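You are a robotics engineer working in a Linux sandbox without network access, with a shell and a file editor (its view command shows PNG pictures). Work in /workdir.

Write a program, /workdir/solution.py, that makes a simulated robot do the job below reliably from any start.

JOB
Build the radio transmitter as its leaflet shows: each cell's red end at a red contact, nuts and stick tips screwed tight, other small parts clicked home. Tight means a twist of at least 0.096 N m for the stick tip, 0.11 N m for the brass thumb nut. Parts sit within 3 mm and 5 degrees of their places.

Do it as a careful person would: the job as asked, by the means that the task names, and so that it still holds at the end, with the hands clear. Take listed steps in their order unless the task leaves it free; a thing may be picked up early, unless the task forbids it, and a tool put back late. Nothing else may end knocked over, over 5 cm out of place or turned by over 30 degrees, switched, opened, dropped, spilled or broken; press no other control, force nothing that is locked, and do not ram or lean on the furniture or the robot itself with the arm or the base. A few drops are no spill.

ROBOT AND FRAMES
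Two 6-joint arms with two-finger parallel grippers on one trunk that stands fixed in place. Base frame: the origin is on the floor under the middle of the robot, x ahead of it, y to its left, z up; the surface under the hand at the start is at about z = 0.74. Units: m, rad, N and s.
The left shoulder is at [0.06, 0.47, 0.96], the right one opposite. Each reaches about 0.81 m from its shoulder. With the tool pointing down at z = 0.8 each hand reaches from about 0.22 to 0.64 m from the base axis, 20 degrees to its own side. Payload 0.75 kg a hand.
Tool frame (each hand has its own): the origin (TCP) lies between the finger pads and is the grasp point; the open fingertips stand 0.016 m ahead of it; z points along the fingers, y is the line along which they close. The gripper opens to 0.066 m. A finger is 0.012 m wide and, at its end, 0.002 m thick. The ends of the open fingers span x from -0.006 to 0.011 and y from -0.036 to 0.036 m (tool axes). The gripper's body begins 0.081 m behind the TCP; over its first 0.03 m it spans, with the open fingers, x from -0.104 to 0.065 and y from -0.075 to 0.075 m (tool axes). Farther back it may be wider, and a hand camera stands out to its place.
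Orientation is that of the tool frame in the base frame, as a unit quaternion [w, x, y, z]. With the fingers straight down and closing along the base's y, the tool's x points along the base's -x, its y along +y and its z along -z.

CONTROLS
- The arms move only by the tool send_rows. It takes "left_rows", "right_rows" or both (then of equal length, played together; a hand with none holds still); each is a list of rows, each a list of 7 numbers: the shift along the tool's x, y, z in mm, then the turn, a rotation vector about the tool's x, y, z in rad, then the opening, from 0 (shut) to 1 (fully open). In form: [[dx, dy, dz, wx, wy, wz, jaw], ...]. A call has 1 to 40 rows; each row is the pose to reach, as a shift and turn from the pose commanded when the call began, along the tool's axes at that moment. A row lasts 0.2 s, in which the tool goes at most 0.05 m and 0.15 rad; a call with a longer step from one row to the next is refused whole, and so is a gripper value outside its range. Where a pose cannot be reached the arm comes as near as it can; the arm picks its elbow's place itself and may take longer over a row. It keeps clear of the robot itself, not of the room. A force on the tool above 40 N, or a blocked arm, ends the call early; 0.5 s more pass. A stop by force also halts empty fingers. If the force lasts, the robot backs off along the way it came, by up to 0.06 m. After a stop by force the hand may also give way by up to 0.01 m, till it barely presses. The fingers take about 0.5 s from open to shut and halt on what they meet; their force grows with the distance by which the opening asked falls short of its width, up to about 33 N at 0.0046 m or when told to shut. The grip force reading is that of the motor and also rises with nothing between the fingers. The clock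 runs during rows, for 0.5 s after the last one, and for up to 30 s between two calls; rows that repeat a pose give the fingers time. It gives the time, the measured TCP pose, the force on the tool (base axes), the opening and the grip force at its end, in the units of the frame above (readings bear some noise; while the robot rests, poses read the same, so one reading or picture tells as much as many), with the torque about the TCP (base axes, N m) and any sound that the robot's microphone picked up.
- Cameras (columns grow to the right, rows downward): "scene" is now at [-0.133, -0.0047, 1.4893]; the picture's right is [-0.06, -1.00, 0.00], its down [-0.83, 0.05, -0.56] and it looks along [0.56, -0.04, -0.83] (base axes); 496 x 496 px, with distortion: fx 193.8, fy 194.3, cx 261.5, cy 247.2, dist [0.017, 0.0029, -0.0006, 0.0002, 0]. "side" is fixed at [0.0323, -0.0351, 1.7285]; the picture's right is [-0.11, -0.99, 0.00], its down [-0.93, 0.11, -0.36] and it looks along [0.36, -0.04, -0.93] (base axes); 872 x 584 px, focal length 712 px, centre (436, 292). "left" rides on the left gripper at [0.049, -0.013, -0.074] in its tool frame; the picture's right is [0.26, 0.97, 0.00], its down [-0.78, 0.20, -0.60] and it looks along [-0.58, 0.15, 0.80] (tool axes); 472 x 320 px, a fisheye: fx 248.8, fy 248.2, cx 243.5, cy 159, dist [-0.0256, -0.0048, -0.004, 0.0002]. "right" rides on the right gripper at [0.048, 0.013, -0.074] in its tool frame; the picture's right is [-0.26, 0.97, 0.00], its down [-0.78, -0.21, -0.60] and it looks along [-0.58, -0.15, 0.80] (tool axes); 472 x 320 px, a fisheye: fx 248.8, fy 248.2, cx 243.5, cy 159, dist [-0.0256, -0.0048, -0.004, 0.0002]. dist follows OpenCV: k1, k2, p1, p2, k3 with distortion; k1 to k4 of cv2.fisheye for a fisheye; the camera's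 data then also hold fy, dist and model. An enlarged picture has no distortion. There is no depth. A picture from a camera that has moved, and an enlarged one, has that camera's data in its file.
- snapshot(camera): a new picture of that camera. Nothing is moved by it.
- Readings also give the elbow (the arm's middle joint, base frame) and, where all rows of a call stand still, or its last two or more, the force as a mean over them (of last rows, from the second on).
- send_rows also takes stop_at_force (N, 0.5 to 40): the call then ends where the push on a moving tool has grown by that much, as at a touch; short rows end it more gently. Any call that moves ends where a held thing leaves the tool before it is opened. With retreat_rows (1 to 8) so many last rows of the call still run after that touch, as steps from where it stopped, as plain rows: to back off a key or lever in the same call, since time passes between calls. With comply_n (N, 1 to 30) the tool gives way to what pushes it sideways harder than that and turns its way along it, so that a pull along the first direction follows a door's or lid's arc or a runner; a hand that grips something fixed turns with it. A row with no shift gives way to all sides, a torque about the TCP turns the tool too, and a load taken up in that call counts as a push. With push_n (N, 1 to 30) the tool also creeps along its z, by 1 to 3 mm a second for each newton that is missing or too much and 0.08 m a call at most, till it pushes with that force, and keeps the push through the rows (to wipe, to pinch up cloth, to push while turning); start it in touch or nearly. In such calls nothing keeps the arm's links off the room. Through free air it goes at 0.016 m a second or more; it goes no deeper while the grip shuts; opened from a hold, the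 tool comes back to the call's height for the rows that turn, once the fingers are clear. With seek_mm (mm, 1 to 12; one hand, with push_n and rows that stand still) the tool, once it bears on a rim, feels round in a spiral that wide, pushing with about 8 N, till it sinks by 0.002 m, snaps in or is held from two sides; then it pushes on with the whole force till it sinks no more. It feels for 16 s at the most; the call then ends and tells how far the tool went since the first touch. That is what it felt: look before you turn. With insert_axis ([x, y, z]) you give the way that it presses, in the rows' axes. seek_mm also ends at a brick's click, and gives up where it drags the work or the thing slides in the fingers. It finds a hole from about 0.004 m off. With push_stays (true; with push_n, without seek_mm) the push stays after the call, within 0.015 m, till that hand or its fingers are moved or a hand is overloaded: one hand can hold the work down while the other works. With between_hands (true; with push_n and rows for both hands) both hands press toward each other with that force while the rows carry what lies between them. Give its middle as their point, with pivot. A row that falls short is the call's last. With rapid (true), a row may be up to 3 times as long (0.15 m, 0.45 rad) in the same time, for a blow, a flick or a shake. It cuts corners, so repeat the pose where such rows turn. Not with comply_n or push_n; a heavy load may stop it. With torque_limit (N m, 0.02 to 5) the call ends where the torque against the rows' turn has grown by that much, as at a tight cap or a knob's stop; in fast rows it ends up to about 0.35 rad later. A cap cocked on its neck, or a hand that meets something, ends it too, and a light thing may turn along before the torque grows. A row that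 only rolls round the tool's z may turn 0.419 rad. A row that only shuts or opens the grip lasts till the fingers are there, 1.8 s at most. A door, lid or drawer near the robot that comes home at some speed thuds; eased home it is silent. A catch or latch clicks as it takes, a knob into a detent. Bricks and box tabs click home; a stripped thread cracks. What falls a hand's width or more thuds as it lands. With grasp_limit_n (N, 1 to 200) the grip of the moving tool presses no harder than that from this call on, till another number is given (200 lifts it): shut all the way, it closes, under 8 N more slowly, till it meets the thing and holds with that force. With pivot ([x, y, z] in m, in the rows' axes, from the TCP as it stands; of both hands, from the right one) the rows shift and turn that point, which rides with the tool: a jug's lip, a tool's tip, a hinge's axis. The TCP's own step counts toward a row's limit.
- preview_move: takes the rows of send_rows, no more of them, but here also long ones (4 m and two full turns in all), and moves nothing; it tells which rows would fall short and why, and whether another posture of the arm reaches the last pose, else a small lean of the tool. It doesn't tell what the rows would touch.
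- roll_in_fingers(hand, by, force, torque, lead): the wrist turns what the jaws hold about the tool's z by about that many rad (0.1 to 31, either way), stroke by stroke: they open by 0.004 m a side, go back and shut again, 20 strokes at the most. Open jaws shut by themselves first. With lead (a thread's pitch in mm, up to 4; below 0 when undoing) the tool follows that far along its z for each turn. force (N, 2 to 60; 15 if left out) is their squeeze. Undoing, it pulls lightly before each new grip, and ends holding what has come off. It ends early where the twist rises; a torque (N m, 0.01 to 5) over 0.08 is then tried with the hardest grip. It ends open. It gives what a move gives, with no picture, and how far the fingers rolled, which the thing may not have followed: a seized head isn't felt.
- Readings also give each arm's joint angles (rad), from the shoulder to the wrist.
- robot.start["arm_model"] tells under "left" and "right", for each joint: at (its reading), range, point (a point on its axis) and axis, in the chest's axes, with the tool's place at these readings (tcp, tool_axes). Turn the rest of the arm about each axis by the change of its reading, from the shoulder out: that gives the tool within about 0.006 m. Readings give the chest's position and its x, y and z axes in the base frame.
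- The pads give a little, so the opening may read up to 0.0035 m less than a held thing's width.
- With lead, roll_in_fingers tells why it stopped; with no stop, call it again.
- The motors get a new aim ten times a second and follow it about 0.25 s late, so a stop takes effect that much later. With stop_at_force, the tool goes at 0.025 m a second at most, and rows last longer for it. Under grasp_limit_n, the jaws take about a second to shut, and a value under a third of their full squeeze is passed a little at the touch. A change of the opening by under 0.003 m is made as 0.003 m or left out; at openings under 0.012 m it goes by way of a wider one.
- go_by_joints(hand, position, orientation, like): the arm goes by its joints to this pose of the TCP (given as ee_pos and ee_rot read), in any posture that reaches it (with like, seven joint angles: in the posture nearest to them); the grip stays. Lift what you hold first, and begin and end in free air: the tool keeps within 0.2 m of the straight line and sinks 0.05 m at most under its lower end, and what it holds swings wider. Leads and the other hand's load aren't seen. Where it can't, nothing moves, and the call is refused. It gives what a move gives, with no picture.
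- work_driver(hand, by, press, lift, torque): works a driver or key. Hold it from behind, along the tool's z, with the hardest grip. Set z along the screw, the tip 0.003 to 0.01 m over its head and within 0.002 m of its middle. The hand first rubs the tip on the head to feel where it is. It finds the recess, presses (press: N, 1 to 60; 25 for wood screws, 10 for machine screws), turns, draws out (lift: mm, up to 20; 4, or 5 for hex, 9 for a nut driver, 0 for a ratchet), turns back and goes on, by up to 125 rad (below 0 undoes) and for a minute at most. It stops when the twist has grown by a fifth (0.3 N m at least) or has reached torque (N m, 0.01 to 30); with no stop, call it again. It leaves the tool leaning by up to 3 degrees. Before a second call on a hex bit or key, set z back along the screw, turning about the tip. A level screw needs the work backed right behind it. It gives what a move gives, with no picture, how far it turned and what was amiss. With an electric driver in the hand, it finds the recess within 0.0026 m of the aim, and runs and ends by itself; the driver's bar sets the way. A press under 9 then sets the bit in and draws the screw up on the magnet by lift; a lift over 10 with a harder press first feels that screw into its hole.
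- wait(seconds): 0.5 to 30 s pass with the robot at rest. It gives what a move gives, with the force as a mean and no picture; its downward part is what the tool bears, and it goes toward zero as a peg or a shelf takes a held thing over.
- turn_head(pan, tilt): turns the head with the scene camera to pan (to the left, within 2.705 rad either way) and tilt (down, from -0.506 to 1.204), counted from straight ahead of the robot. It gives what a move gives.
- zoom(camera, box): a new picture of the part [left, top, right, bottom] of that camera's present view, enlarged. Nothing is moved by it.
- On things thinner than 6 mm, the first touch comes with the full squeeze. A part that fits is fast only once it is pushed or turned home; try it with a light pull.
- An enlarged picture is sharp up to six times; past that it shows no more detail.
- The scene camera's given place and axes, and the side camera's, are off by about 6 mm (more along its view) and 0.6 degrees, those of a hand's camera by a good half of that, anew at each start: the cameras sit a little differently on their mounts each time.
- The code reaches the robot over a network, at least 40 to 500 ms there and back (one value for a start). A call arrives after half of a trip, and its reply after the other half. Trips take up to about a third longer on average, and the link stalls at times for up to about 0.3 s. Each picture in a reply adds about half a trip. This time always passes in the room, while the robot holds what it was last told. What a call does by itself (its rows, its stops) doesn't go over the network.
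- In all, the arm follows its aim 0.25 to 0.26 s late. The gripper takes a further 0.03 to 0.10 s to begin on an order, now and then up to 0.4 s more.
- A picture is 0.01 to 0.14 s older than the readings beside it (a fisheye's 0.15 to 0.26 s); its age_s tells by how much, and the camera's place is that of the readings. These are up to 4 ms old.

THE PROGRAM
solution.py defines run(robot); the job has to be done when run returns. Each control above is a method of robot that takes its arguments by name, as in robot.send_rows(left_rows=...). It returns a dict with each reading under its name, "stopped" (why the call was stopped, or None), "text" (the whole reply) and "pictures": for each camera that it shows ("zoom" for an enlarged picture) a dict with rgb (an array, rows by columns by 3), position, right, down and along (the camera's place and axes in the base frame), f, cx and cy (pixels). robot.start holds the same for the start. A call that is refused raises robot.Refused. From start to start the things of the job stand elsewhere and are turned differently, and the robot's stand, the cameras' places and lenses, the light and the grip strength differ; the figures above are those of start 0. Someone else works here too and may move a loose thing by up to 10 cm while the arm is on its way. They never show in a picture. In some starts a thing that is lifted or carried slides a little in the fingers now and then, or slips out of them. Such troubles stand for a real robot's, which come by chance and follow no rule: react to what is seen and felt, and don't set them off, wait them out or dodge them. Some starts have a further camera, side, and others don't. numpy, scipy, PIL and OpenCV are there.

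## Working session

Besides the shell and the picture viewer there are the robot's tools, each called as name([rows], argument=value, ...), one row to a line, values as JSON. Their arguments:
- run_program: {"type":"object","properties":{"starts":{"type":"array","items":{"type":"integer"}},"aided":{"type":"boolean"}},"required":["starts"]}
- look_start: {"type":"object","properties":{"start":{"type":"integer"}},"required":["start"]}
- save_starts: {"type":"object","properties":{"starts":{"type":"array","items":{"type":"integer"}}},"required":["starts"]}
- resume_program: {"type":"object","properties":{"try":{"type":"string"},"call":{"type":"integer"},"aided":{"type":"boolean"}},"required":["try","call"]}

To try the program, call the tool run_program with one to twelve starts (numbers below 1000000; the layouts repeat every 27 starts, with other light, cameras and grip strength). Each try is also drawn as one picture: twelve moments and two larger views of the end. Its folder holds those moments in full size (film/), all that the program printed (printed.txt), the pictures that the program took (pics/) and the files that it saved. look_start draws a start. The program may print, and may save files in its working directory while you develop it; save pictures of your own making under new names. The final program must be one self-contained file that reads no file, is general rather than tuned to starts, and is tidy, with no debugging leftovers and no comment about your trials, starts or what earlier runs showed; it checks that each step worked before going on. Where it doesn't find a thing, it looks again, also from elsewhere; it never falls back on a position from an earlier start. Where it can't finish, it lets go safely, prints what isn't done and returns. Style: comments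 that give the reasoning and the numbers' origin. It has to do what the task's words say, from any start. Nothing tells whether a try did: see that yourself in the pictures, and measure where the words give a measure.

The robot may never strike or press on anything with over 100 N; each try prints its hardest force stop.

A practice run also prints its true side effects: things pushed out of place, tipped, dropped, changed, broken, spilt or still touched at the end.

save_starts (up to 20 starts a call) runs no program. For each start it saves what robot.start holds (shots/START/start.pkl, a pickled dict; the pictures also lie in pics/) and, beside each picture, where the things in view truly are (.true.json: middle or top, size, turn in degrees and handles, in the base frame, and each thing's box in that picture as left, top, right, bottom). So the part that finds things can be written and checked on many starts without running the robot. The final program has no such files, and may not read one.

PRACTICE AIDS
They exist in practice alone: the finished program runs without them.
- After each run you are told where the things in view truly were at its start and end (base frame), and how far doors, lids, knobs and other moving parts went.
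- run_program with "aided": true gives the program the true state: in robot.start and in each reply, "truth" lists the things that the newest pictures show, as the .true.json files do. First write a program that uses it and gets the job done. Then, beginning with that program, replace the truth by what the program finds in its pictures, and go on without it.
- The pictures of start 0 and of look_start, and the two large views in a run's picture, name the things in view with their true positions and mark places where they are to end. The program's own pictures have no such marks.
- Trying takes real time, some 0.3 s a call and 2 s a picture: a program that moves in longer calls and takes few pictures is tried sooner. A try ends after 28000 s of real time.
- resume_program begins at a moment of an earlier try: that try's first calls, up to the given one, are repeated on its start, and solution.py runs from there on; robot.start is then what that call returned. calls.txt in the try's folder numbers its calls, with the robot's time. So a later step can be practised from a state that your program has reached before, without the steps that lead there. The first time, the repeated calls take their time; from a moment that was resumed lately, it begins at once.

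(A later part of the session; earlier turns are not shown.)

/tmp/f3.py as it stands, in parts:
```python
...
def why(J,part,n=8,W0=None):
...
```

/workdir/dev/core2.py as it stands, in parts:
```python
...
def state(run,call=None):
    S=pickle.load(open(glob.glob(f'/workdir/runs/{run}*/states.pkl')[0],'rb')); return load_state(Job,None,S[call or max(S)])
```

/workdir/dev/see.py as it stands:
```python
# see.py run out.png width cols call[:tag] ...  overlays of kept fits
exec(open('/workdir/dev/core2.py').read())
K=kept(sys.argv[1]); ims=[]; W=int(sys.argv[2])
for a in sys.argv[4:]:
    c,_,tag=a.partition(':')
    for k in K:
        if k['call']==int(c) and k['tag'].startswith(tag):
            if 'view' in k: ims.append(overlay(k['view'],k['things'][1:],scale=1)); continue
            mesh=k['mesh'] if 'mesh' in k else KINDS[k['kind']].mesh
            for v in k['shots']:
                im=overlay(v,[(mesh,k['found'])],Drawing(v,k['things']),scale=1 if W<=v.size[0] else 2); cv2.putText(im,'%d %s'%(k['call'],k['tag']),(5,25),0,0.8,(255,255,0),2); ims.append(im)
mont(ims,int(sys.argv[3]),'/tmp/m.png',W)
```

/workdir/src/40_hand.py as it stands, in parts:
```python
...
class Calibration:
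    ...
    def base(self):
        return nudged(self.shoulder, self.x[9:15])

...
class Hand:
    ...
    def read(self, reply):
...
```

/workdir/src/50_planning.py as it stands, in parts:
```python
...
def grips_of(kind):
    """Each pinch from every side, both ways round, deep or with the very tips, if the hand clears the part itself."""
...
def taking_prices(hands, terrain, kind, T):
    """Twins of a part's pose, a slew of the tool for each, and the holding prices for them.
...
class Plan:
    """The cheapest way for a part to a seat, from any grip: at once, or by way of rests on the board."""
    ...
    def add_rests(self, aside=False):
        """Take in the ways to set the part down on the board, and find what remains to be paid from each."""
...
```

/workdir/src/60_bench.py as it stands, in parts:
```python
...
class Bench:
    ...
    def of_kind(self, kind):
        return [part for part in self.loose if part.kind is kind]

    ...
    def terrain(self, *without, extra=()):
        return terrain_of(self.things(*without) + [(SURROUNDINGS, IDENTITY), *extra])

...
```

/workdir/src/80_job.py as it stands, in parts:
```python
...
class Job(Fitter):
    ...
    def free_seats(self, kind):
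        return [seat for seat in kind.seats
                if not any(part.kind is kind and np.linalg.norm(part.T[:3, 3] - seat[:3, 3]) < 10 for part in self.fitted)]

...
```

```bash
cd /workdir; cat src/70_skills.py
```

```text
# ----------------------------------------------------------------------------------------------
# Handling one part: take it, set it down, seat it, press it, screw it on, and check it.
# ----------------------------------------------------------------------------------------------

@dataclass
class Hold:
    """A part in a hand; G is the tool's pose in the part's frame, origin the tool's pose when it gripped."""
    hand: Hand
    kind: Kind
    G: np.ndarray
    width: float
    origin: np.ndarray

    @property
    def T(self):
        return self.hand.T @ inv(self.G)

    @property
    def foot(self):
        """The point of the part that has to find its place, in the tool frame."""
        return apply(inv(self.G), self.kind.middle * (self.kind is CELL))

    @property
    def corners(self):
        return apply(inv(self.G), skin(self.kind.pieces, 15))


def centred(kind, G, width):
    """The grip G as the closing pads leave it: square to the faces that they meet, with the part midway."""
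    grips = grips_of(kind)
    candidates = (twins(kind, 72)[:, None] @ grips.G[grips.width == width]).reshape(-1, 4, 4)
    like = candidates[np.argmax(np.einsum('nij,ij->n', candidates[:, :3, :3], G[:3, :3]))]
    R = swing(G[:3, 1], like[:3, 1]) @ G[:3, :3]
    pad = apply(G, PAD)
    return pose(pad - R[:, 1] * (R[:, 1] @ (pad - like[:3, 3])) - R @ PAD, R)


def roomy_opening(terrain, tools, width):
    """The widest opening of the jaws that costs nothing more at these tool poses than a narrow one."""
    openings = [min(round(width + extra), round(JAW_OPEN)) for extra in (14, 9, 5)]
    prices = [terrain.crowding(np.array(tools), hand_shape(opening)).max() for opening in openings]
    return next(opening for opening, price in zip(openings, prices) if price <= prices[-1] + 0.15)


def spans(hand, width):
    """Whether the jaws are as wide as this; the pads give, so they read about 1.1 mm less."""
    return abs(hand.width + 1.1 - width) < 2.7


class Fitter(Bench):
    def __init__(self, robot):
        super().__init__(robot)
        self.hold = None

    # ---- taking and leaving ----

    def rise(self, hand):
        hand.move(self.raised(hand, hand.T, hand.T[2, 3] + 30), 0.25)

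    def approach(self, hand, part, G, width):
        """Bring the open fingers round the part, after a last look from just above it."""
        kind, tool = part.kind, part.T @ G
        self.park(but=hand)
        slew = angle_between(G[:3, 1], centred(kind, G, width)[:3, 1])
        hand.set_jaws(roomy_opening(self.terrain(part), [tool], slewed_width(width, slew)))
        above = apply(part.T, kind.corners)[:, 2].max() - apply(tool, fingers(hand.opening).points)[:, 2].min()
        self.travel(hand, shifted(tool, min(above + 14, 45) * EZ))
        hand.rest(2)
        shot = self.shot(hand, part.middle, 2 * kind.radius + 25, part)
        fit = fit_in([shot], kind.mesh, part.T, spread([1.5, 1.5, 0.4], min(3, 60 / kind.radius)))
        merit = merit_of(kind, [shot], self.ground(), fit.T)
        trace('last look', kind.name, fit.match, fit.count, merit, gap(part.T, fit.T)[:3], gap(part.T, fit.T)[3:] / DEG)
        trace.keep('last look', shots=[shot], kind=kind.name, T=part.T, found=fit.T, things=self.things(part) + [(fingers(hand.width), hand.T)])
        # Glare and shade may spoil either the colours or the edges, but not both.
        if fit.match < (0.3 if merit > 0.1 else 0.4 if merit > -0.4 else 0.6):
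            raise Trouble(f'the {kind.name} has moved')
        part.T = nearest_twin(fit.T, part.T, kind.symmetry)
        if hand.settle(part.T @ G, PAD, 0.3, 1.0)[2] > 3.5:
            raise Trouble(f'the fingers are held up above the {kind.name}')

    @staticmethod
    def grip(hand, kind, width):
        hand.set_jaws(0, 3)
        if not spans(hand, width):
            hand.rest(3)
        trace('gripped', hand.width, width, hand.reply[hand.side + '_finger_force'])
        if not spans(hand, width):
            raise Trouble(f'the grip on the {kind.name} is {hand.width:.0f} mm wide, not {width:.0f}')

    def take(self, hand, part, G, width):
        self.approach(hand, part, G, width)
        self.grip(hand, part.kind, width)
        self.hold = Hold(hand, part.kind, centred(part.kind, inv(part.T) @ hand.T, width), width, hand.T)
        self.loose.remove(part)
        self.rise(hand)
        self.look_at_hold()

    def look_at_hold(self):
        """Find how the part sits in the fingers now, and give the view."""
        hold = self.hold
        hand, kind = hold.hand, hold.kind
        hand.rest(2)
        if not spans(hand, hold.width):
            raise Trouble(f'the {kind.name} has slipped')
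        shot = self.shot(hand, apply(hold.T, kind.middle), 2 * kind.radius + 20)
        # Between flat pads it can only slide along them and turn about the line on which they close.
        pads = pose(apply(hand.T, PAD), hand.T[:3, :3])
        still, slid = (fit_in([shot], kind.mesh, hold.T, spread([mm, 0.4, mm], [0.8, degrees, 0.8], pads, hold.T))
                       for mm, degrees in ((0.8, 2), (3.5, 9)))
        fit = slid if slid.match > still.match + 0.08 else still
        trace('in hand', kind.name, still.match, slid.match, fit.count, gap(hold.G, inv(fit.T) @ hand.T) / np.repeat([1, DEG], 3))
        trace.keep('in hand', shots=[shot], kind=kind.name, T=hold.T, found=fit.T, things=self.things() + [(fingers(hand.width), hand.T)])
        if fit.match < 0.25:
            raise Trouble(f'the {kind.name} does not show in the fingers as it should')
        hold.G = inv(nearest_twin(fit.T, hold.T, kind.symmetry)) @ hand.T
        return shot.view

    def let_go(self):
        """Open and rise; the part counts as loose till it is found to be home."""
        hold = self.hold
        hand, part = hold.hand, Part(hold.kind, hold.T, hold.hand.clicked)
        hand.relax()
        self.hold = None
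        self.loose.append(part)
        hand.set_jaws(roomy_opening(self.terrain(part), [hand.T], hold.width), 4)
        self.rise(hand)
        return part

    def put(self, tool):
        """From above, set the held part down where the tool has this pose."""
        self.hold.hand.settle(tool, self.hold.foot, 0, 3)
        self.hold.hand.clicked = False
        return self.let_go()

    # ---- sliding ----

    def shove(self, part):
        """With the shut fingers, push a part that no grip can get at 25 mm along, towards more room."""
        kind, others, options = part.kind, self.terrain(part), []
        outline, spots = apply(part.T, skin(kind.pieces, 3)), free_spots(others, kind)[0]
        middle = outline.mean(0)
        for way in about_z(np.arange(0, 360, 30) * DEG + self.rng.random()) @ EX:
            if way[0] < 0 and middle[0] + 25 * way[0] < BOARD_X[0] + 20:       # the table ends 38 mm beyond the board
                continue
            goal, ahead = shifted(part.T, 25 * way), np.vstack([outline + d * way for d in (8, 16, 25)])
            price = (3 * (others.under(ahead) > ahead[:, 2] + 2).any() + 0.4 * hardship(self.hands, others, kind, goal)
                     + 0.04 * np.linalg.norm(spots - middle - 25 * way, axis=1).min())
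            in_line = outline[np.abs((outline - middle) @ np.cross(EZ, way)) < 7]
            for gap_behind in (6, 14):
                reach = ((middle - in_line) @ way).max() + gap_behind
                start, step = middle - reach * way, (gap_behind + 25) * way
                start[2] = max(others.under(np.linspace(start, start + step), 4).max(), outline[:, 2].min()) + 3.5
                tools, prices = poke_prices(self.hands, self.terrain(), start)
                prices = (prices + poke_prices(self.hands, others, start + step)[1]) / 2
                side, k = np.unravel_index(prices.argmin(), prices.shape)
                if start[2] < outline[:, 2].max() - 3:
                    options.append((price + prices.min(), self.hands[side], tools[k], pokes()[1][k], step, goal))
        price, hand, tool, point, step, goal = min(options, key=lambda option: option[0], default=[np.inf] * 6)
        trace('shove', price, step, goal[:3, 3] if options else 0, tool[:3, 2] if options else 0)
        if np.isfinite(price):
            self.park(but=hand)
            hand.set_jaws(0, 3)
            self.travel(hand, shifted(tool, 30 * EZ))
            hand.settle(tool, point, 0, 2)
            hand.move(shifted(tool, step), 0.1)
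            hand.move(shifted(tool, 0.8 * step + 5 * EZ), 0.1)
            part.T = goal
            self.rise(hand)

    def slide_case(self, goal):
        """Slide the empty case along the board to another pose."""
        grips = grips_of(EMPTY_CASE)
        prices = holding_prices(self.hands, self.terrain(), self.case[None], grips)[:, 0]
        if not np.isfinite(prices.min()):
            raise Trouble('there is no way to take hold of the case')
        side, k = np.unravel_index(prices.argmin(), prices.shape)
        hand, width = self.hands[side], grips.width[k]
        self.measure_case(hand)
        tool = self.case @ grips.G[k]
        hand.set_jaws(width + 8)
        self.travel(hand, shifted(tool, 30 * EZ))
        hand.settle(tool, PAD, 0.3, 1.0)
        self.grip(hand, EMPTY_CASE, width)
        tool = hand.T
        hand.move(goal @ inv(self.case) @ tool, 0.05, load=-2 * EZ)
        hand.relax()
        self.place_case(hand.T @ inv(tool) @ self.case)
        hand.set_jaws(width + 8, 4)
        self.rise(hand)

    # ---- seating ----

    def case_as_seen(self, views, covering, doubt=spread([2.5, 2.5, 0.8], [0.25, 0.25, 1.5])):
        """The case's pose as one hand's camera has it from one place, with these things before it; None if it isn't there."""
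        backdrops = [Drawing(view, [(BOARD, IDENTITY)] + covering) for view in views]
        fit = align(views, self.assembly(), self.case, doubt, backdrops)
        trace('case', fit.match, fit.count, gap(self.case, fit.T)[:3], gap(self.case, fit.T)[3:] / DEG)
        trace.keep('case', shots=views, mesh=self.assembly(), T=self.case, found=fit.T, things=[(BOARD, IDENTITY)] + covering)
        return fit.T if fit.match > 0.45 and fit.count > 120 else None

    def measure_case(self, hand):
        middle = apply(self.case, (0, 0, 15))
        self.go_to_view(hand, self.terrain(), middle, 60, (), 185, 10)
        case = self.case_as_seen([hand.look(middle, 240)], [(fingers(hand.width), hand.T)])
        if case is None:
            raise Trouble('the case is not where it was')
        self.place_case(case)

    def seat(self, local):
        """From above, bring the held part into its place, given in the case's frame, and push it home."""
        hold = self.hold
        hand, kind = hold.hand, hold.kind
        for _ in range(3):
            views = [self.look_at_hold(), hand.look(apply(self.case, local[:3, 3] / 2), 260)]
            case = self.case_as_seen(views, [(kind.mesh, hold.T), (fingers(hand.width), hand.T)])
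            if case is not None:
                self.place_case(case)
            elif kind is COVER:         # it hides the case, which has been looked at just before
                case = self.case
            else:
                raise Trouble('the case is not where it was')
            tool, hand.clicked = case @ local @ hold.G, False
            hand.settle(tool, hold.foot, kind.entry + 2.5, 0.6)
            if self.sink(hand, tool, hold.foot, kind.entry - 1.5):
                # Beyond about 20 N the part slides in the fingers.
                self.push(hand, tool, hold.foot, range(8, 21, 3) if kind.clicks else ())
                return
            hand.move(shifted(hand.T, 16 * EZ), 0.25)
        raise Trouble(f'the {kind.name} does not go in')

    @staticmethod
    def sink(hand, tool, point, rim):
        """Go down by feel till something bears. If a point of the tool is then still rim mm too high, feel round."""
        aim, tries = tool, 0
        for _ in range(50):
            height = (apply(hand.T, point) - apply(tool, point))[2]
            if height < -3 or hand.bears and height < rim:
                return True
            if hand.bears:
                tries += 1
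                if tries > 16:
                    break
                aim = shifted(tool, about_z(1.1 * tries) @ EX * (0.6 + 0.1 * tries))
            hand.inch(aim, point, 0 if hand.bears else 1.5)
            trace('sink', apply(hand.T, point) - apply(tool, point), gap(tool, hand.T)[3:] / DEG, hand.force, tries)
        return False

    @staticmethod
    def push(hand, tool, point, forces):
        """Press straight down, harder step by step, till a click is heard."""
        for force in forces:
            height = (apply(hand.T, point) - apply(tool, point))[2]
            if hand.clicked or height < -3:
                break
            hand.move(shifted(tool, (height - 0.5) * EZ), load=-force * EZ, hold=2)
            trace('push', force, apply(hand.T, point) - apply(tool, point), hand.force, hand.width)

    def press(self, part, seat):
        """Press a part that stands in its seat home with the shut fingers, on the middle of its top."""
        kind, home = part.kind, self.case @ seat
        top = np.r_[part.middle[:2], apply(home, kind.corners)[:, 2].max()]
        proud = apply(part.T, kind.corners)[:, 2].max() - top[2]
        tools, prices = poke_prices(self.hands, self.terrain(part), top)
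        if not np.isfinite(prices.min()):
            raise Trouble(f'there is no way to press the {kind.name}')
        side, k = np.unravel_index(prices.argmin(), prices.shape)
        hand, point = self.hands[side], pokes()[1][k]
        self.park(but=hand)
        hand.set_jaws(0, 3)
        self.travel(hand, shifted(tools[k], (proud + 20) * EZ))
        hand.rest(2)
        # This posture has its own small error, which the part's place as seen from here takes out.
        shot = self.shot(hand, part.middle, 2 * kind.radius + 25, part)
        fit = fit_in([shot], kind.mesh, part.T, spread([1.2, 1.2, 0.3], 0.3))
        tool = shifted(tools[k], (fit.T - part.T)[:3, 3] * (fit.match > 0.4))
        hand.clicked = False
        hand.settle(tool, point, proud + 2.5, 0.7)
        self.sink(hand, tool, point, np.inf)
        self.push(hand, tool, point, range(8, 33, 4))
        part.fast = part.fast or hand.clicked
        hand.relax()
        self.rise(hand)
        return hand

    # ---- screwing ----

    def best_stroke(self, part):
        """The hand, the grip and the run of poses that screw a part on with the least ado."""
        grips, terrain, found = grips_of(part.kind), self.terrain(part), []
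        for hand, k in itertools.product(self.hands, np.flatnonzero(grips.G[:, 2, 2] < -0.6)):
            poses, price = widest_stroke(hand, terrain, part.kind, pose(part.T[:3, 3]), grips.G[k], grips.width[k])
            if len(poses) > 2:
                found.append((price + 2 * grips.price[k] + 16 / (len(poses) - 1), hand, grips.G[k], poses))
        if not found:
            raise Trouble(f'there is no room to turn the {part.kind.name}')
        trace('stroke', [(f[0], f[1].side, f[2][:3, 2], len(f[3])) for f in [min(found, key=lambda f: f[0])]])
        return min(found, key=lambda f: f[0])[1:]

    def follow_case(self, hand, part):
        """Look at the case past the fingers, which are round the part; gives how far it has turned clockwise."""
        before, place = self.case, part.T[:3, 3]
        case = self.case_as_seen([hand.look((place + before[:3, 3]) / 2, 260)], [(part.kind.mesh, part.T), (fingers(hand.width), hand.T)],
                                 spread([1.2, 1.2, 0.6], [0.25, 0.25, 4], pose(place), before))
        if case is None:
            raise Trouble('the case is not where it was')
        self.place_case(case)
        part.T = pose(apply(self.case @ inv(before), place), part.T[:3, :3])
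        return -gap(before, self.case)[5]

    def stroke(self, hand, part, G, span, left, twists):
        """Turn the gripped part, which is left mm from its seat, through one stroke; True once it is tight.

        The twists that are felt are added to the list.
        """
        start, angle, along = part.T, 0.0, 0.0
        while angle < span - 0.01:
            # From the first touch the twist grows by 0.05 N m with each notch.
            notches = 1 if max(twists) > 0.07 else 2 if left - PITCH * angle / (2 * np.pi) < 0.9 else 4
            angles = np.minimum(angle + NOTCH * np.arange(1, notches + 1), span)
            # The push keeps the thread in touch and the case on the board.
            hand.follow([hand.model.joints(T) for T in start @ pose(R=about_z(-angles)) @ G], load=-4 * EZ)
            # Only the last joint runs freely enough to tell the twist; its own friction is 0.025 N m.
            twists.append((-hand.torque @ forward(hand.q)[:3, 2] - 0.025) / -G[2, 2])
            angle = angles[-1]
            trace('turn', angle / DEG, twists[-1], hand.force[2], hand.width)
            # The case stands loose, and it takes 0.2 N m to turn it along.
            if twists[-1] > 0.07:
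                along += self.follow_case(hand, part)
            # A free thread reads 0.07 N m at most. On a tight one the pads stick and slip, so the readings jump.
            if np.sum(np.array(twists) > part.kind.twist + 0.025) >= 3 or along > 3 * DEG:
                return True
        return False

    def screw(self, part, seat):
        """Turn a part that stands on its thread, stroke by stroke, till it is tight; gives the hand that did it."""
        kind, width, twists = part.kind, part.kind.pinches[0][2], [0.0]
        hand, G, poses = self.best_stroke(part)
        left, span, part.T = part.T[2, 3] - seat[2, 3], (len(poses) - 1) * NOTCH, poses[0]
        self.approach(hand, part, G, width)
        opening = hand.opening
        while True:
            part.T = pose((*part.T[:2, 3], seat[2, 3] + max(left, 0)), poses[0, :3, :3])
            self.grip(hand, kind, width)
            part.fast = self.stroke(hand, part, G, span, left, twists)
            left -= PITCH * span / (2 * np.pi)
            hand.relax()
            hand.set_jaws(opening, 3)
            if part.fast or left < -2 * PITCH:
                break
            back = part.T @ pose(6 * EZ, about_z(np.arange(-span, 0.01, NOTCH))) @ G
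            hand.follow([hand.model.joints(T) for T in back], hold=3)
            self.follow_case(hand, part)
            trace('height', (inv(self.case) @ part.T)[:3, 3], left, max(twists))
            hand.settle(part.T @ G, PAD, 0.3, 1.0)
        self.rise(hand)
        return hand

    # ---- checking ----

    def examine(self, part, hand, seat):
        """Sets the pose of a part at its seat from two sides, each time against the case; False if it isn't there."""
        kind, shots = part.kind, []
        for _ in range(2):
            self.go_to_view(hand, self.terrain(part), part.middle, min(kind.radius, 30), [s.view for s in shots], 165 + 0.4 * kind.radius)
            views = [hand.look(part.middle, 2 * kind.radius + 45), hand.look(apply(self.case, seat[:3, 3] / 2), 260)]
            case = self.case_as_seen(views, [(kind.mesh, part.T), (fingers(hand.width), hand.T)])
            if case is not None:
                if not shots:
                    self.place_case(case)
                views[0].T = self.case @ inv(case) @ views[0].T
            shots.append(Shot(views[0], Drawing(views[0], self.things(part) + [(fingers(hand.width), hand.T)])))
        fit = max((fit_in(shots, kind.mesh, T, spread([1, 1, 2.5], min(2, 60 / kind.radius)), 0.3)
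                   for T in (part.T, nearest_twin(self.case @ seat, part.T, kind.symmetry))), key=lambda f: f.match)
        trace('examined', kind.name, fit.match, fit.count, gap(nearest_twin(self.case @ seat, fit.T, kind.symmetry), fit.T) / np.repeat([1, DEG], 3))
        trace.keep('examined', shots=shots, kind=kind.name, T=part.T, found=fit.T, things=self.things(part))
        if fit.match > 0.4:
            part.T = fit.T
        return fit.match > 0.4
```

```bash
cd /workdir; cat src/15_kit.py; cat /tmp/f3.py; cat dev/core2.py | head -90; ls runs/043_start133/
```

```text
# ----------------------------------------------------------------------------------------------
# The kit. Sizes are measured in hand-camera pictures, to about 0.3 mm. The bench frame has its
# origin on the board's top under the case's middle, x towards the leaflet and y to the left.
# A part's own frame has its origin in the middle of its underside, z up as it is fitted.
# ----------------------------------------------------------------------------------------------

TABLE = -8.0                                # the board is this thick
BOARD_X, BOARD_Y = (-200, 138), (-299, 299)
AERIAL_HOLDER = pose((-50, -255, 1))


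def board_pieces():
    pieces = [block(-31.8, 0, 337.2, 597.6, TABLE + 1, 0, 'wood', top='board'),
              block(-35.5, 0, 369, 619.2, TABLE, TABLE + 1, 'mat')]
    pieces += fence(*AERIAL_HOLDER[:2, 3], 17, 17, 6, 0, 12, 'black')
    pieces += fence(-145, -60, 7.4, 31.4, 9.2, 0, 8.4, 'black')     # for the display
    for y in (-150, -195):                                          # for the stick tips
        pieces += fence(-165, y, 15, 15, 4, 0, 5, 'black')
    return pieces + [block(x + a * 11.9, 215 + b * 22.3, 3.8, 4.3, 0, 4.7, 'black')     # cradles for the cells
                     for x in (-170, -125) for a in (-1, 1) for b in (-1, 1)]


def case_pieces():
    pieces = [block(0, 0, 132, 190, 0, 5.5, 'black'), block(15, 0, 84, 46, 5.5, 5.6, 'green')]
    pieces += fence(0, 0, 120, 178.3, 2.1, 5.5, 11.4, 'black')      # the rim that centres the cover
    pieces += fence(42, 0, 25, 37, 2.1, 5.6, 11.5, 'black')         # the radio's socket
    pieces += fence(-12, 0, 8, 32, 1.6, 5.6, 23, 'black') + [block(-12, 0, 8, 32, 5.6, 16, 'hole')]     # the display's
    for s in (1, -1):
        pieces += fence(6, s * 52, 47, 47, 2.2, 5.5, 11.5, 'black')                     # a stick unit's
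        pot, stud, y = (51, s * 48), (6, s * 84), s * 41
        pieces += [rod(4.9, 5.5, 27.4, 'black', pot), rod(6.5, 27.4, 33.6, 'green', pot),
                   rod(2.9, 33.6, 50.4, 'metal', pot),
                   rod(4.35, 5.5, 37, 'brass', stud, sides=6, phase=np.pi / 6), rod(2.4, 37, 47.8, 'metal', stud)]
        # A cell's bay: its bed, a red contact at the -y end, a black one, and four clips.
        pieces += [block(-44, y, 13.9, 66.5, 5.5, 8.6, 'black'), block(-44, y - 34.6, 17.5, 2.65, 5.5, 21.4, 'red'),
                   block(-44, y + 34.6, 17.5, 2.65, 5.5, 21.4, 'black')]
        pieces += [block(-44 + a * 10.9, y + b * 25, 2, 7.5, 5.5, 17.9, 'black') for a in (1, -1) for b in (1, -1)]
    return pieces


def cover_pieces():
    """Holes are drawn as thin dark discs."""
    pieces = [block(0, 0, 132, 190, 0, 34, 'metal', top='white'), block(10.5, 0, 21.4, 13, 34, 50, 'black'),
              block(-47, 0, 21.7, 167, 34, 34.05, 'teal'), block(-12, 0, 18.3, 37.2, 34, 34.05, 'black'),
              rod(4.9, 34, 34.05, 'hole', (42, 0), sides=12)]
    for s in (1, -1):
        pieces += [rod(19.8, 34, 34.05, 'black', (6, s * 52), sides=32), rod(3, 34, 34.05, 'black', (6, s * 84), sides=12),
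                   rod(4.4, 34, 34.05, 'hole', (51, s * 48), sides=12)]
    return pieces


def finger_pieces(opening):
    """The fingers in the tool frame: wedges that thicken towards the gripper's body."""
    def section(s, x0, x1, inner, outer, z):
        return oblong((x0 + x1) / 2, s * (opening + inner + outer) / 2, x1 - x0, outer - inner, z)

    return [piece for s in (1, -1) for piece in (
        Piece(section(s, -19, 18, 2.5, 27, -36), section(s, -1.5, 9, 0, 2.2, 16), 'black'),
        Piece(section(s, -35, 22, 5, 42, -81), section(s, -19, 18, 2.5, 27, -36), 'black'))]


BOARD, CASE = Mesh(board_pieces()), Mesh(case_pieces())
# Room kept for what stands round the board: the leaflet, which leans back by 33 degrees, the tray
# and its bottles, the shirts and the rag.
SURROUNDINGS = Mesh([Piece(oblong(280, -10, 240, 620, TABLE), oblong(360, -10, 80, 620, 250), 'table'),
                     block(-30, 522, 360, 400, TABLE, 22, 'table'), block(-15, 555, 330, 400, TABLE, 45, 'table'),
                     block(30, 560, 240, 400, TABLE, 100, 'table'), block(-30, 640, 360, 400, TABLE, 100, 'table'),
                     block(-50, -535, 260, 400, TABLE, 35, 'table'), block(220, -530, 280, 400, TABLE, 45, 'table')])
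PITCH = 0.8         # of the threads
UPRIGHT, LYING, UPSIDE_DOWN = (0, 0), (0, 90), (0, 180)


@dataclass(eq=False)
class Kind:
    name: str
    pieces: list
    colour: str         # what it is told by
    symmetry: int       # in how many turns about z it looks and fits the same; 0 if it is round
    pinches: list       # places for the pads: (point, axis along which they close, width, price)
    rests: list         # attitudes that it keeps on the board, in degrees about x and about y
    rights: float       # from so many degrees it falls back upright; half of its tipping angle
    seats: list         # its places in the case
    entry: float        # how far above its seat it may first touch
    clicks: bool = False
    twist: float = 0.0  # N m at which it counts as tight, if it is screwed on

    def __post_init__(self):
        self.mesh = Mesh(self.pieces)
        self.corners = np.unique(self.mesh.points.round(1), axis=0)
        self.middle = (self.corners.min(0) + self.corners.max(0)) / 2
        self.radius = np.linalg.norm(self.corners - self.middle, axis=1).max()


def pair(x, y, z, R=np.eye(3)):
    return [pose((x, y, z), R), pose((x, -y, z), R)]


CELL = Kind('cell', [rod(9, 0, 52, 'purple', bottom='metal'), rod(9, 52, 64.6, 'red', top='metal')], 'purple', 0,
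            [((0, 0, 32.3), EY, 18, 0)], [LYING], 0,
            [shifted(T, 32.3 * EY) for T in pair(-44, 41, 17.6, rot(90 * DEG * EX))], 12.8, True)    # red end towards -y
STICK = Kind('stick unit', [block(0, 0, 46, 46, 0, 29.5, 'black'), rod(18.3, 29.5, 34.5, 'metal', top='white', sides=32),
                            rod(15.5, 34.5, 34.6, 'black', sides=32), rod(2.8, 34.5, 49.5, 'black', sides=12),
                            rod(2.2, 49.5, 57, 'metal', sides=12)], 'black', 4,
             [((0, 0, 21), EY, 46, 0)], [UPRIGHT, LYING], 25, pair(6, 52, 5.5), 6)
RADIO = Kind('radio module', [Piece(oblong(0, 0, 21, 33, 0), oblong(0, 0, 24, 36, 1.5), 'orange'),
                              block(0, 0, 24, 36, 1.5, 16, 'orange'), rod(3.8, 16, 35, 'gold', sides=12),
                              rod(2.4, 35, 43, 'gold', sides=12)], 'orange', 2,
             [((0, 0, 11), EY, 36, 0), ((0, 0, 11), EX, 24, 0), ((0, 12, 8), EZ, 16, 0.5)]
             + [((0, 0, 25), about_z(a * DEG) @ EY, 7.6, 0.2) for a in (0, 45, 90, 135)],
             [UPRIGHT, LYING, (90, 0)], 22, [pose((42, 0, 5.5))], 6, True)
DISPLAY = Kind('display', [block(0, 0, 6, 30, 0, 7, 'black'), block(0, 0, 24, 42, 7, 8.6, 'blue'),
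                           block(0, 0, 21.4, 39.4, 8.6, 19, 'chrome'),
                           block(0, 0, 17, 36, 19, 19.05, 'lime')], 'lime', 2,
               [((0, 0, z), axis, width, price) for z, price in ((16, 0), (11.5, 0.4)) for axis, width in ((EX, 23.6), (EY, 41.6))],
               [UPRIGHT, LYING, UPSIDE_DOWN], 0, [pose((-12, 0, 15.4))], 8.3, True)
COVER = Kind('cover', cover_pieces(), 'teal', 1, [((10.5, 0, 44), EX, 22, 0), ((10.5, 0, 44), EY, 13.5, 0.3)], [UPRIGHT], 0,
             [pose((0, 0, 5.5))], 14)
NUT = Kind('thumb nut', [rod(6.4, 0, 3, 'gold'), rod(9.9, 3, 13, 'gold'), rod(2.8, 13, 13.05, 'bore', sides=12),
                         rod(3.8, -0.05, 0, 'bore', sides=12)], 'gold', 0,
           [((0, 0, 8.5), EY, 19.7, 0), ((0, 0, 5.5), EY, 19.7, 0.4), ((0, 0, 6.5), EZ, 13, 0.5)], [UPRIGHT, LYING, UPSIDE_DOWN], 20, pair(6, 84, 39.4), 8.4, twist=0.11)
KNOB = Kind('trim knob', [rod(8.85, 0, 14.6, 'blue'), rod(6.4, 14.6, 15, 'metal'), rod(3, -0.05, 0, 'hole', sides=12)], 'blue', 0,
            [((0, 0, 8.5), EY, 18, 0), ((0, 0, 6), EY, 18, 0.4), ((0, 0, 7.5), EZ, 15, 0.5)], [UPRIGHT, LYING, UPSIDE_DOWN], 25, pair(51, 48, 40.8), 9.6, True)
TIP = Kind('stick tip', [rod(6.3, 0, 8, 'red'), rod(6.6, 8, 20, 'red'), rod(2.8, -0.05, 0, 'hole', sides=12)], 'red', 0,
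           [((0, 0, 13), EY, 13.2, 0), ((0, 0, 10), EZ, 20, 0.5)], [UPRIGHT, LYING, UPSIDE_DOWN], 15, pair(6, 52, 55.5), 7, twist=0.096)
AERIAL = Kind('aerial', [rod(6.4, 0, 26, 'black'), rod(6.4, 26, 34, 'black', r1=4.5), rod(4.5, 34, 91, 'black', r1=3.8)],
              'black', 0, [((0, 0, 20), EY, 12.8, 0), ((0, 0, 45), EY, 8.8, 0.8)], [LYING], 0, [pose((42, 0, 40.5))], 8, True)
# The empty case can be slid about by the display's socket.
EMPTY_CASE = Kind('case', CASE.pieces, 'black', 1, [((-12, 0, 19), EY, 35.2, 0), ((-12, 0, 19), EX, 11.2, 0)], [UPRIGHT], 0, [], 0)
LEAFLET = CELL, STICK, RADIO, DISPLAY, COVER, NUT, KNOB, TIP, AERIAL        # in the order of its steps
exec(open('/workdir/dev/core2.py').read())
def why(J,part,n=8,W0=None):
    kind=part.kind; T=part.T; terrain=J.terrain(part); g=grips_of(kind)
    if not kind.symmetry: T=nearest_twin(T, pose(R=swing(EZ, T[:3, 2]) @ about_z(np.arctan2(T[1, 2], T[0, 2]))), 0)
    poses=T@twins(kind,36); out=[]
    for P in poses:
      for sl in (0,15,-15,30,-30,45,-45):
        for G,w in zip(g.G,g.width):
            t=slewed(P@G,sl*DEG)
            if W0 and w!=W0: continue
            if abs(sl)>20 and w>0.95*kind.radius: continue
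            if t[2,2]>-0.35 or abs(t[2,1])>0.8: continue
            clear=[]
            for pts,m in hand_shape(round(slewed_width(w,sl*DEG)+5)):
                W=apply(t,pts); clear.append((W[:,2]-terrain.under(W,m[0][0])).min()-m[0][1])
            for h in J.hands:
                own=inv(h.model.base)@t; q=inverse(own); r=np.linalg.norm(wrist_of(own))
                out.append((max(r-590,-min(clear))+50*(abs(q[5])>2.85),h.side,w,'slew',sl,round(r),round(np.degrees(np.arccos(-t[2,2]))),round(t[2,1],2),np.round(clear),q[3:].round(1)))
    for o in sorted(out,key=lambda o:o[0])[:n]: print('  %.1f'%o[0],*o[1:])
import sys,glob,pickle,time,os; sys.path.insert(0,'/workdir/dev'); sys.path.insert(0,'/workdir')
import numpy as np
np.set_printoptions(precision=2,suppress=True,linewidth=200)
class Trace:
    def __init__(s): s.out=[]; s.quiet=(); s.file=sys.stdout; s.calls=lambda:0
    def __call__(s,*a):
        if a[0] in s.quiet: return
        print('%4d'%s.calls(),*[('%.2f'%x if isinstance(x,(float,np.floating)) else x) for x in a],file=s.file,flush=True)
    def heard(s,r):
        for l in r['text'].split('\n'):
            if 'heard' in l or 'stopped' in l.lower() and 'stops so' not in l: s('   >>',l[:200])
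    def fault(s,e):
        import traceback
        s('!! TROUBLE',type(e).__name__,e,'@',' < '.join('%s:%d'%(f.name,f.lineno) for f in traceback.extract_tb(e.__traceback__)[::-1][:4]))
    def keep(s,tag,**k):
        def conv(x):
            if isinstance(x,View): return dict(view=vdump(x))
            if isinstance(x,Shot): return dict(view=vdump(x.view))
            if isinstance(x,Kind): return dict(kind=x.name)
            if isinstance(x,Mesh):
                for n,m in named().items():
                    if m is x: return dict(mesh=n)
                return dict(pieces=[p.__dict__ for p in x.pieces])
            if isinstance(x,(list,tuple)): return [conv(y) for y in x]
            return x
        s.out.append(dict(tag=tag,call=s.calls(),**{a:conv(b) for a,b in k.items()}))
trace=Trace(); trace.quiet=('travel','stock','calib','from above')
for _f in sorted(glob.glob('/workdir/src/*.py')): exec(compile(open(_f).read(),_f,'exec'))
_s=open('/workdir/dev/core.py').read(); exec(_s[_s.index('def load(run)'):])
from mont import mont
KINDS={k.name:k for k in LEAFLET}
TRUTH={'lithium cell':CELL,'stick unit':STICK,'radio module':RADIO,'display module':DISPLAY,'transmitter cover':COVER,'brass thumb nut':NUT,'trim knob':KNOB,'stick tip':TIP,'transmitter aerial':AERIAL}
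def named(): return dict(board=BOARD,case=CASE,**{k.name:k.mesh for k in LEAFLET})
def unconv(x):
    if isinstance(x,dict) and len(x)==1:
        (k,v),=x.items()
        if k=='view': return vload(v)
        if k=='kind': return KINDS[v]
        if k=='mesh': return named()[v]
        if k=='pieces': return Mesh([Piece(p['low'],p['high'],*p['colours'],p['is_round']) for p in v])
    if isinstance(x,list): return [unconv(y) for y in x]
    return x
def kept(run,*tags):
    d=glob.glob(f'/workdir/runs/{run}*/log.pkl'); assert len(d)==1,d
    return [{k:unconv(v) for k,v in o.items()} for o in pickle.load(open(d[0],'rb'))['out'] if not tags or o['tag'] in tags]
def origin_of(start): return np.array([485,-20,748.])+[*{3:(100,0),21:(50,-50),24:(50,-50),26:(0,-50)}.get(start%27,(0,0)),0]
def this_start(): return int(os.getcwd().split('start')[-1].split('_')[0])
def dump_state(B):
    d={k:v for k,v in B.__dict__.items() if k not in('robot','hands','fitted','loose','overhead','hold','refuted','trouble')}
    d['hold']=B.hold and (B.hold.hand.side,B.hold.kind.name,B.hold.G,B.hold.width,B.hold.origin)
    d['hands']=[{**{a:b for a,b in h.__dict__.items() if a not in('robot','reply')},'model':dict(h.model.__dict__)} for h in B.hands]
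    for n in('fitted','loose','refuted'): d[n]=[{**p.__dict__,'kind':p.kind.name} for p in getattr(B,n)]
    return pickle.dumps(d)
def load_state(cls,robot,blob):
    d=pickle.loads(blob); B=cls.__new__(cls); B.__dict__.update(d); B.robot=robot; B.hands=[]
    for e in d['hands']:
        h=Hand.__new__(Hand); h.__dict__.update(e); h.robot=robot; h.model=Calibration.__new__(Calibration); h.model.__dict__.update(e['model']); B.hands.append(h)
    B.shaken=False; B.trouble=None
    for n in('fitted','loose','refuted'): setattr(B,n,[Part(**{**p,'kind':KINDS[p['kind']]}) for p in d.get(n,[])])
    if d['hold']: B.hold=Hold(B.hands[d['hold'][0]=='right'],KINDS[d['hold'][1]],*d['hold'][2:])
    return B
def dev(cls,resume=None):
    """resume=(run,call)"""
    def deco(f):
        def run(robot):
            R=Spy(robot); c0=resume[1] if resume else 0; trace.calls=lambda:c0+len(R.log); states={}
            B=load_state(cls,R,pickle.load(open(glob.glob(f'/workdir/runs/{resume[0]}*/states.pkl')[0],'rb'))[c0]) if resume else cls(R)
            trace.file=open('trace.txt','w')
            def mark(txt=''): states[trace.calls()]=dump_state(B); trace('== state',txt,'%.0fs'%(time.time()-t0))
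            trace.mark=mark; t0=time.time()
            import cProfile,pstats; pr=cProfile.Profile(); pr.enable()
            try: f(B)
            finally:
                pr.disable(); pstats.Stats(pr,stream=open('prof.txt','w')).sort_stats('cumtime').print_stats(45)
                pickle.dump(states,open('states.pkl','wb')); pickle.dump(dict(out=trace.out,log=R.log),open('log.pkl','wb')); print('calls',trace.calls(),'real %.0f s'%(time.time()-t0))
        return run
    return deco
def state(run,call=None):
    S=pickle.load(open(glob.glob(f'/workdir/runs/{run}*/states.pkl')[0],'rb')); return load_state(Job,None,S[call or max(S)])
calls.txt
film
film.png
log.pkl
pics
printed.txt
prof.txt
solution.py
states.pkl
trace.txt
```

```bash
cd /workdir; awk '$1>=1983 && $1<=2110' runs/043_start133/trace.txt | cut -c1-200; cat > /tmp/h1.py <<'E'
exec(open('/tmp/f3.py').read())
for c in (1983,2008):
    J=state('043_start133',c)
    p=J.of_kind(TIP)[0]; print(p.T.round(2), J.hands[0].model.base[:3,3], J.hands[1].model.base[:3,3])
    why(J,p,10)
E
python3 /tmp/h1.py; ls shots | head -40; python3 dev/see.py 043_start133 400 3 1987 1988 1989 1990 2014 2016
```

```text
1983 overview case 0.92 [-0.11 -0.4   0.01 -0.    0.    0.  ]
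1983 == state stick tip 1800s
1983 options [(inf, [-210, -154, 0], 52, 0)]
1990 measure stick tip 2 1.73 0.65 [-209.12 -154.55   -1.4 ] [-0.08  1.   -0.01]
1990 grip inf left [-210.19 -140.65   -5.1 ] [ 0.08 -1.    0.01] 13.20
1990 shove 10.31 [  8.35 -38.1    0.  ] [-203.   -188.94   -1.26] [-0.  0. -1.]
1997 settled 3 [-0.86 -0.9  -0.18] 1.90
2000 !! TROUBLE Trouble there is no way to take the stick tip @ carry:129 < fit_one:199 < attempt:16
2008 overview case 0.92 [-0.11 -0.38  0.01 -0.    0.    0.  ]
2008 == state stick tip 1819s
2008 options [(inf, [-206, -183, 0], 52, 0)]
2016 measure stick tip 2 1.64 0.47 [-205.75 -183.78   -0.72] [-0.01  1.   -0.01]
2016 grip inf left [-205.86 -169.83   -4.39] [ 0.01 -1.    0.01] 13.20
2016 shove inf inf 0 0
2016 !! TROUBLE Trouble there is no way to take the stick tip @ carry:129 < fit_one:199 < attempt:16
2024 overview case 0.91 [-0.11 -0.39  0.02 -0.    0.    0.  ]
2024 == state stick tip 1830s
2024 options [(inf, [-206, -184, -1], 52, 0)]
2031 measure stick tip 2 1.77 0.67 [-205.9  -183.64   -1.61] [-0.01  1.   -0.02]
2031 grip inf left [-206.07 -169.7    -5.33] [ 0.01 -1.    0.02] 13.20
2031 shove inf inf 0 0
2031 !! TROUBLE Trouble there is no way to take the stick tip @ carry:129 < fit_one:199 < attempt:16
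2040 overview case 0.92 [-0.11 -0.39  0.01 -0.    0.    0.  ]
2040 == state stick tip 1841s
2040 options [(inf, [-206, -184, -2], 52, 0)]
2051 measure stick tip 2 1.75 0.64 [-205.65 -183.85   -1.09] [-0.02  1.   -0.01]
2051 grip inf left [-205.87 -169.9    -4.79] [ 0.02 -1.    0.01] 13.20
2051 shove inf inf 0 0
2051 !! TROUBLE Trouble there is no way to take the stick tip @ carry:129 < fit_one:199 < attempt:16
2060 overview case 0.92 [-0.11 -0.4   0.02 -0.    0.    0.  ]
2060 == state stick tip 1855s
2060 options [(inf, [-206, -184, -1], 52, 0)]
2068 measure stick tip 2 1.87 0.82 [-205.73 -183.51   -1.31] [-0.    1.   -0.01]
2068 grip inf left [-205.78 -169.55   -5.  ] [ 0.   -1.    0.01] 13.20
2068 shove inf inf 0 0
2068 !! TROUBLE Trouble there is no way to take the stick tip @ carry:129 < fit_one:199 < attempt:16
2076 overview case 0.93 [-0.12 -0.4   0.02 -0.    0.    0.  ]
2076 == state stick tip 1866s
2076 options [(inf, [-206, -184, -1], 52, 0)]
2083 measure stick tip 2 1.87 0.80 [-206.15 -183.67   -1.68] [-0.01  1.   -0.01]
2083 grip inf left [-206.25 -169.71   -5.33] [ 0.01 -1.    0.01] 13.20
2083 shove 10.98 [  0.65 -38.99   0.  ] [-205.66 -218.67   -1.58] [-0.09  0.   -1.  ]
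2089 settled 3 [ 0.53  0.27 -0.06] 0.40
2092 !! TROUBLE Trouble there is no way to take the stick tip @ carry:129 < fit_one:199 < attempt:16
2100 overview case 0.92 [-0.11 -0.39  0.01 -0.    0.    0.  ]
2100 == state stick tip 1881s
2100 options [(inf, [-207, -214, 0], 52, 0)]
2107 measure stick tip 2 1.72 0.59 [-205.74 -214.61   -1.3 ] [-0.02  1.   -0.01]
2107 grip inf left [-206.   -200.66   -4.99] [ 0.02 -1.    0.01] 13.20
2107 shove inf inf 0 0
2107 !! TROUBLE Trouble there is no way to take the stick tip @ carry:129 < fit_one:199 < attempt:16
[[   0.69   -0.72   -0.07 -209.37]
 [   0.05   -0.05    1.   -164.27]
 [  -0.72   -0.69   -0.     -0.36]
 [   0.      0.      0.      1.  ]] [-418.96  491.37  210.42] [-428.48 -452.24  212.9 ]
  -3.5 right 20.0 slew 0 367 0 0.0 [66. 25.  4.] [-0.   0.6 -2.3]
  -3.5 right 20.0 slew 0 372 0 -0.0 [79. 25.  4.] [-0.   0.6  0.9]
  -2.7 right 20.0 slew 0 397 10 -0.0 [70. 22.  3.] [0.2 0.8 0.7]
  -2.7 right 20.0 slew 0 345 10 0.0 [73. 26.  3.] [-0.3  0.5 -1.9]
  -2.6 right 20.0 slew 0 392 10 0.0 [56. 22.  3.] [ 0.2  0.8 -2.5]
  -2.6 right 20.0 slew 0 349 10 -0.0 [67. 27.  3.] [-0.3  0.5  1.2]
  -2.0 right 20.0 slew 0 326 20 0.0 [55. 26.  2.] [-0.8  0.4 -1.4]
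  -1.8 right 20.0 slew 0 418 20 0.0 [45. 19.  2.] [ 0.3  1.  -2.6]
  -1.8 right 20.0 slew 0 329 20 -0.0 [53. 27.  2.] [-0.8  0.5  1.7]
  -1.4 right 20.0 slew 0 312 30 0.0 [32. 22.  1.] [-1.2  0.5 -0.9]
[[  -0.09    0.99    0.13 -207.74]
 [  -0.01    0.13   -0.99 -173.15]
 [  -1.     -0.09    0.     -0.44]
 [   0.      0.      0.      1.  ]] [-418.96  491.37  210.42] [-428.48 -452.24  212.9 ]
  0.3 right 13.2 slew 0 301 20 -0.34 [65. 22. -0.] [-0.9  0.4  0.2]
  0.8 right 20.0 slew -15 306 50 -0.0 [ 5. 15. -1.] [-1.4  0.9  2.8]
  0.9 right 13.2 slew 0 274 21 0.34 [62. 20. -1.] [-1.2  0.2 -2.7]
  0.9 right 13.2 slew 0 324 21 -0.34 [62. 20. -1.] [-0.8  0.5  0.1]
  1.0 right 13.2 slew 0 279 21 -0.34 [57. 21. -1.] [-1.2  0.2  0.4]
  1.1 right 20.0 slew 0 270 40 0.0 [ 7. 17. -1.] [-1.7  0.6 -0.4]
  1.1 right 20.0 slew -15 304 40 0.0 [ 7. 17. -1.] [-1.3  0.7 -0.5]
  1.3 right 13.2 slew 15 317 10 -0.17 [67. 27. -1.] [-0.3  0.4 -0.8]
  1.3 right 13.2 slew -15 332 10 -0.17 [72. 27. -1.] [-0.3  0.5 -0.2]
  1.3 right 13.2 slew 15 313 10 0.17 [73. 24. -1.] [-0.3  0.4  2.3]
0
1
10
100
1001
11
12
123456
13
14
15
16
17
18
19
2
20
21
22
23
24
25
26
27
3
30
4
48
5
5003
53
6
7
77777
8
9
999999
```

```bash
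cd /workdir; cat > /tmp/h1.py <<'E'
exec(open('/tmp/f3.py').read())
for c in (1983,2008):
    J=state('043_start133',c)
    p=J.of_kind(TIP)[0]
    seat=J.free_seats(TIP)[0]
    plan=Plan(J.hands,J.terrain(p),TIP,J.case@seat); print('least',plan.least)
    poses,slews,tk=taking_prices(J.hands,J.terrain(p),TIP,p.T); g=grips_of(TIP)
    print(tk.min((1,2)), [(w,tk[:,:,g.width==w].min()) for w in np.unique(g.width)],[(w,(g.width==w).sum()) for w in np.unique(g.width)])
    plan.add_rests(); print([(w,plan.onward[:,g.width==w].min()) for w in np.unique(g.width)])
    print(plan.onward[:,g.width==20], tk[:,:,g.width==20].min(1))
E
python3 /tmp/h1.py
```

```text
least 0.33692712
[inf 1.1] [(np.float64(13.2), np.float32(inf)), (np.float64(20.0), np.float32(1.1))] [(np.float64(13.2), np.int64(100)), (np.float64(20.0), np.int64(4))]
[(np.float64(13.2), np.float64(0.3369271159172058)), (np.float64(20.0), np.float64(inf))]
[[inf inf inf inf]
 [inf inf inf inf]] [[ inf  inf  inf  inf]
 [1.25 1.1  1.25 1.1 ]]
least 0.33692712
[inf inf] [(np.float64(13.2), np.float64(inf)), (np.float64(20.0), np.float64(inf))] [(np.float64(13.2), np.int64(100)), (np.float64(20.0), np.int64(4))]
[(np.float64(13.2), np.float64(0.3369271159172058)), (np.float64(20.0), np.float64(inf))]
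[[inf inf inf inf]
 [inf inf inf inf]] [[inf inf inf inf]
 [inf inf inf inf]]
```

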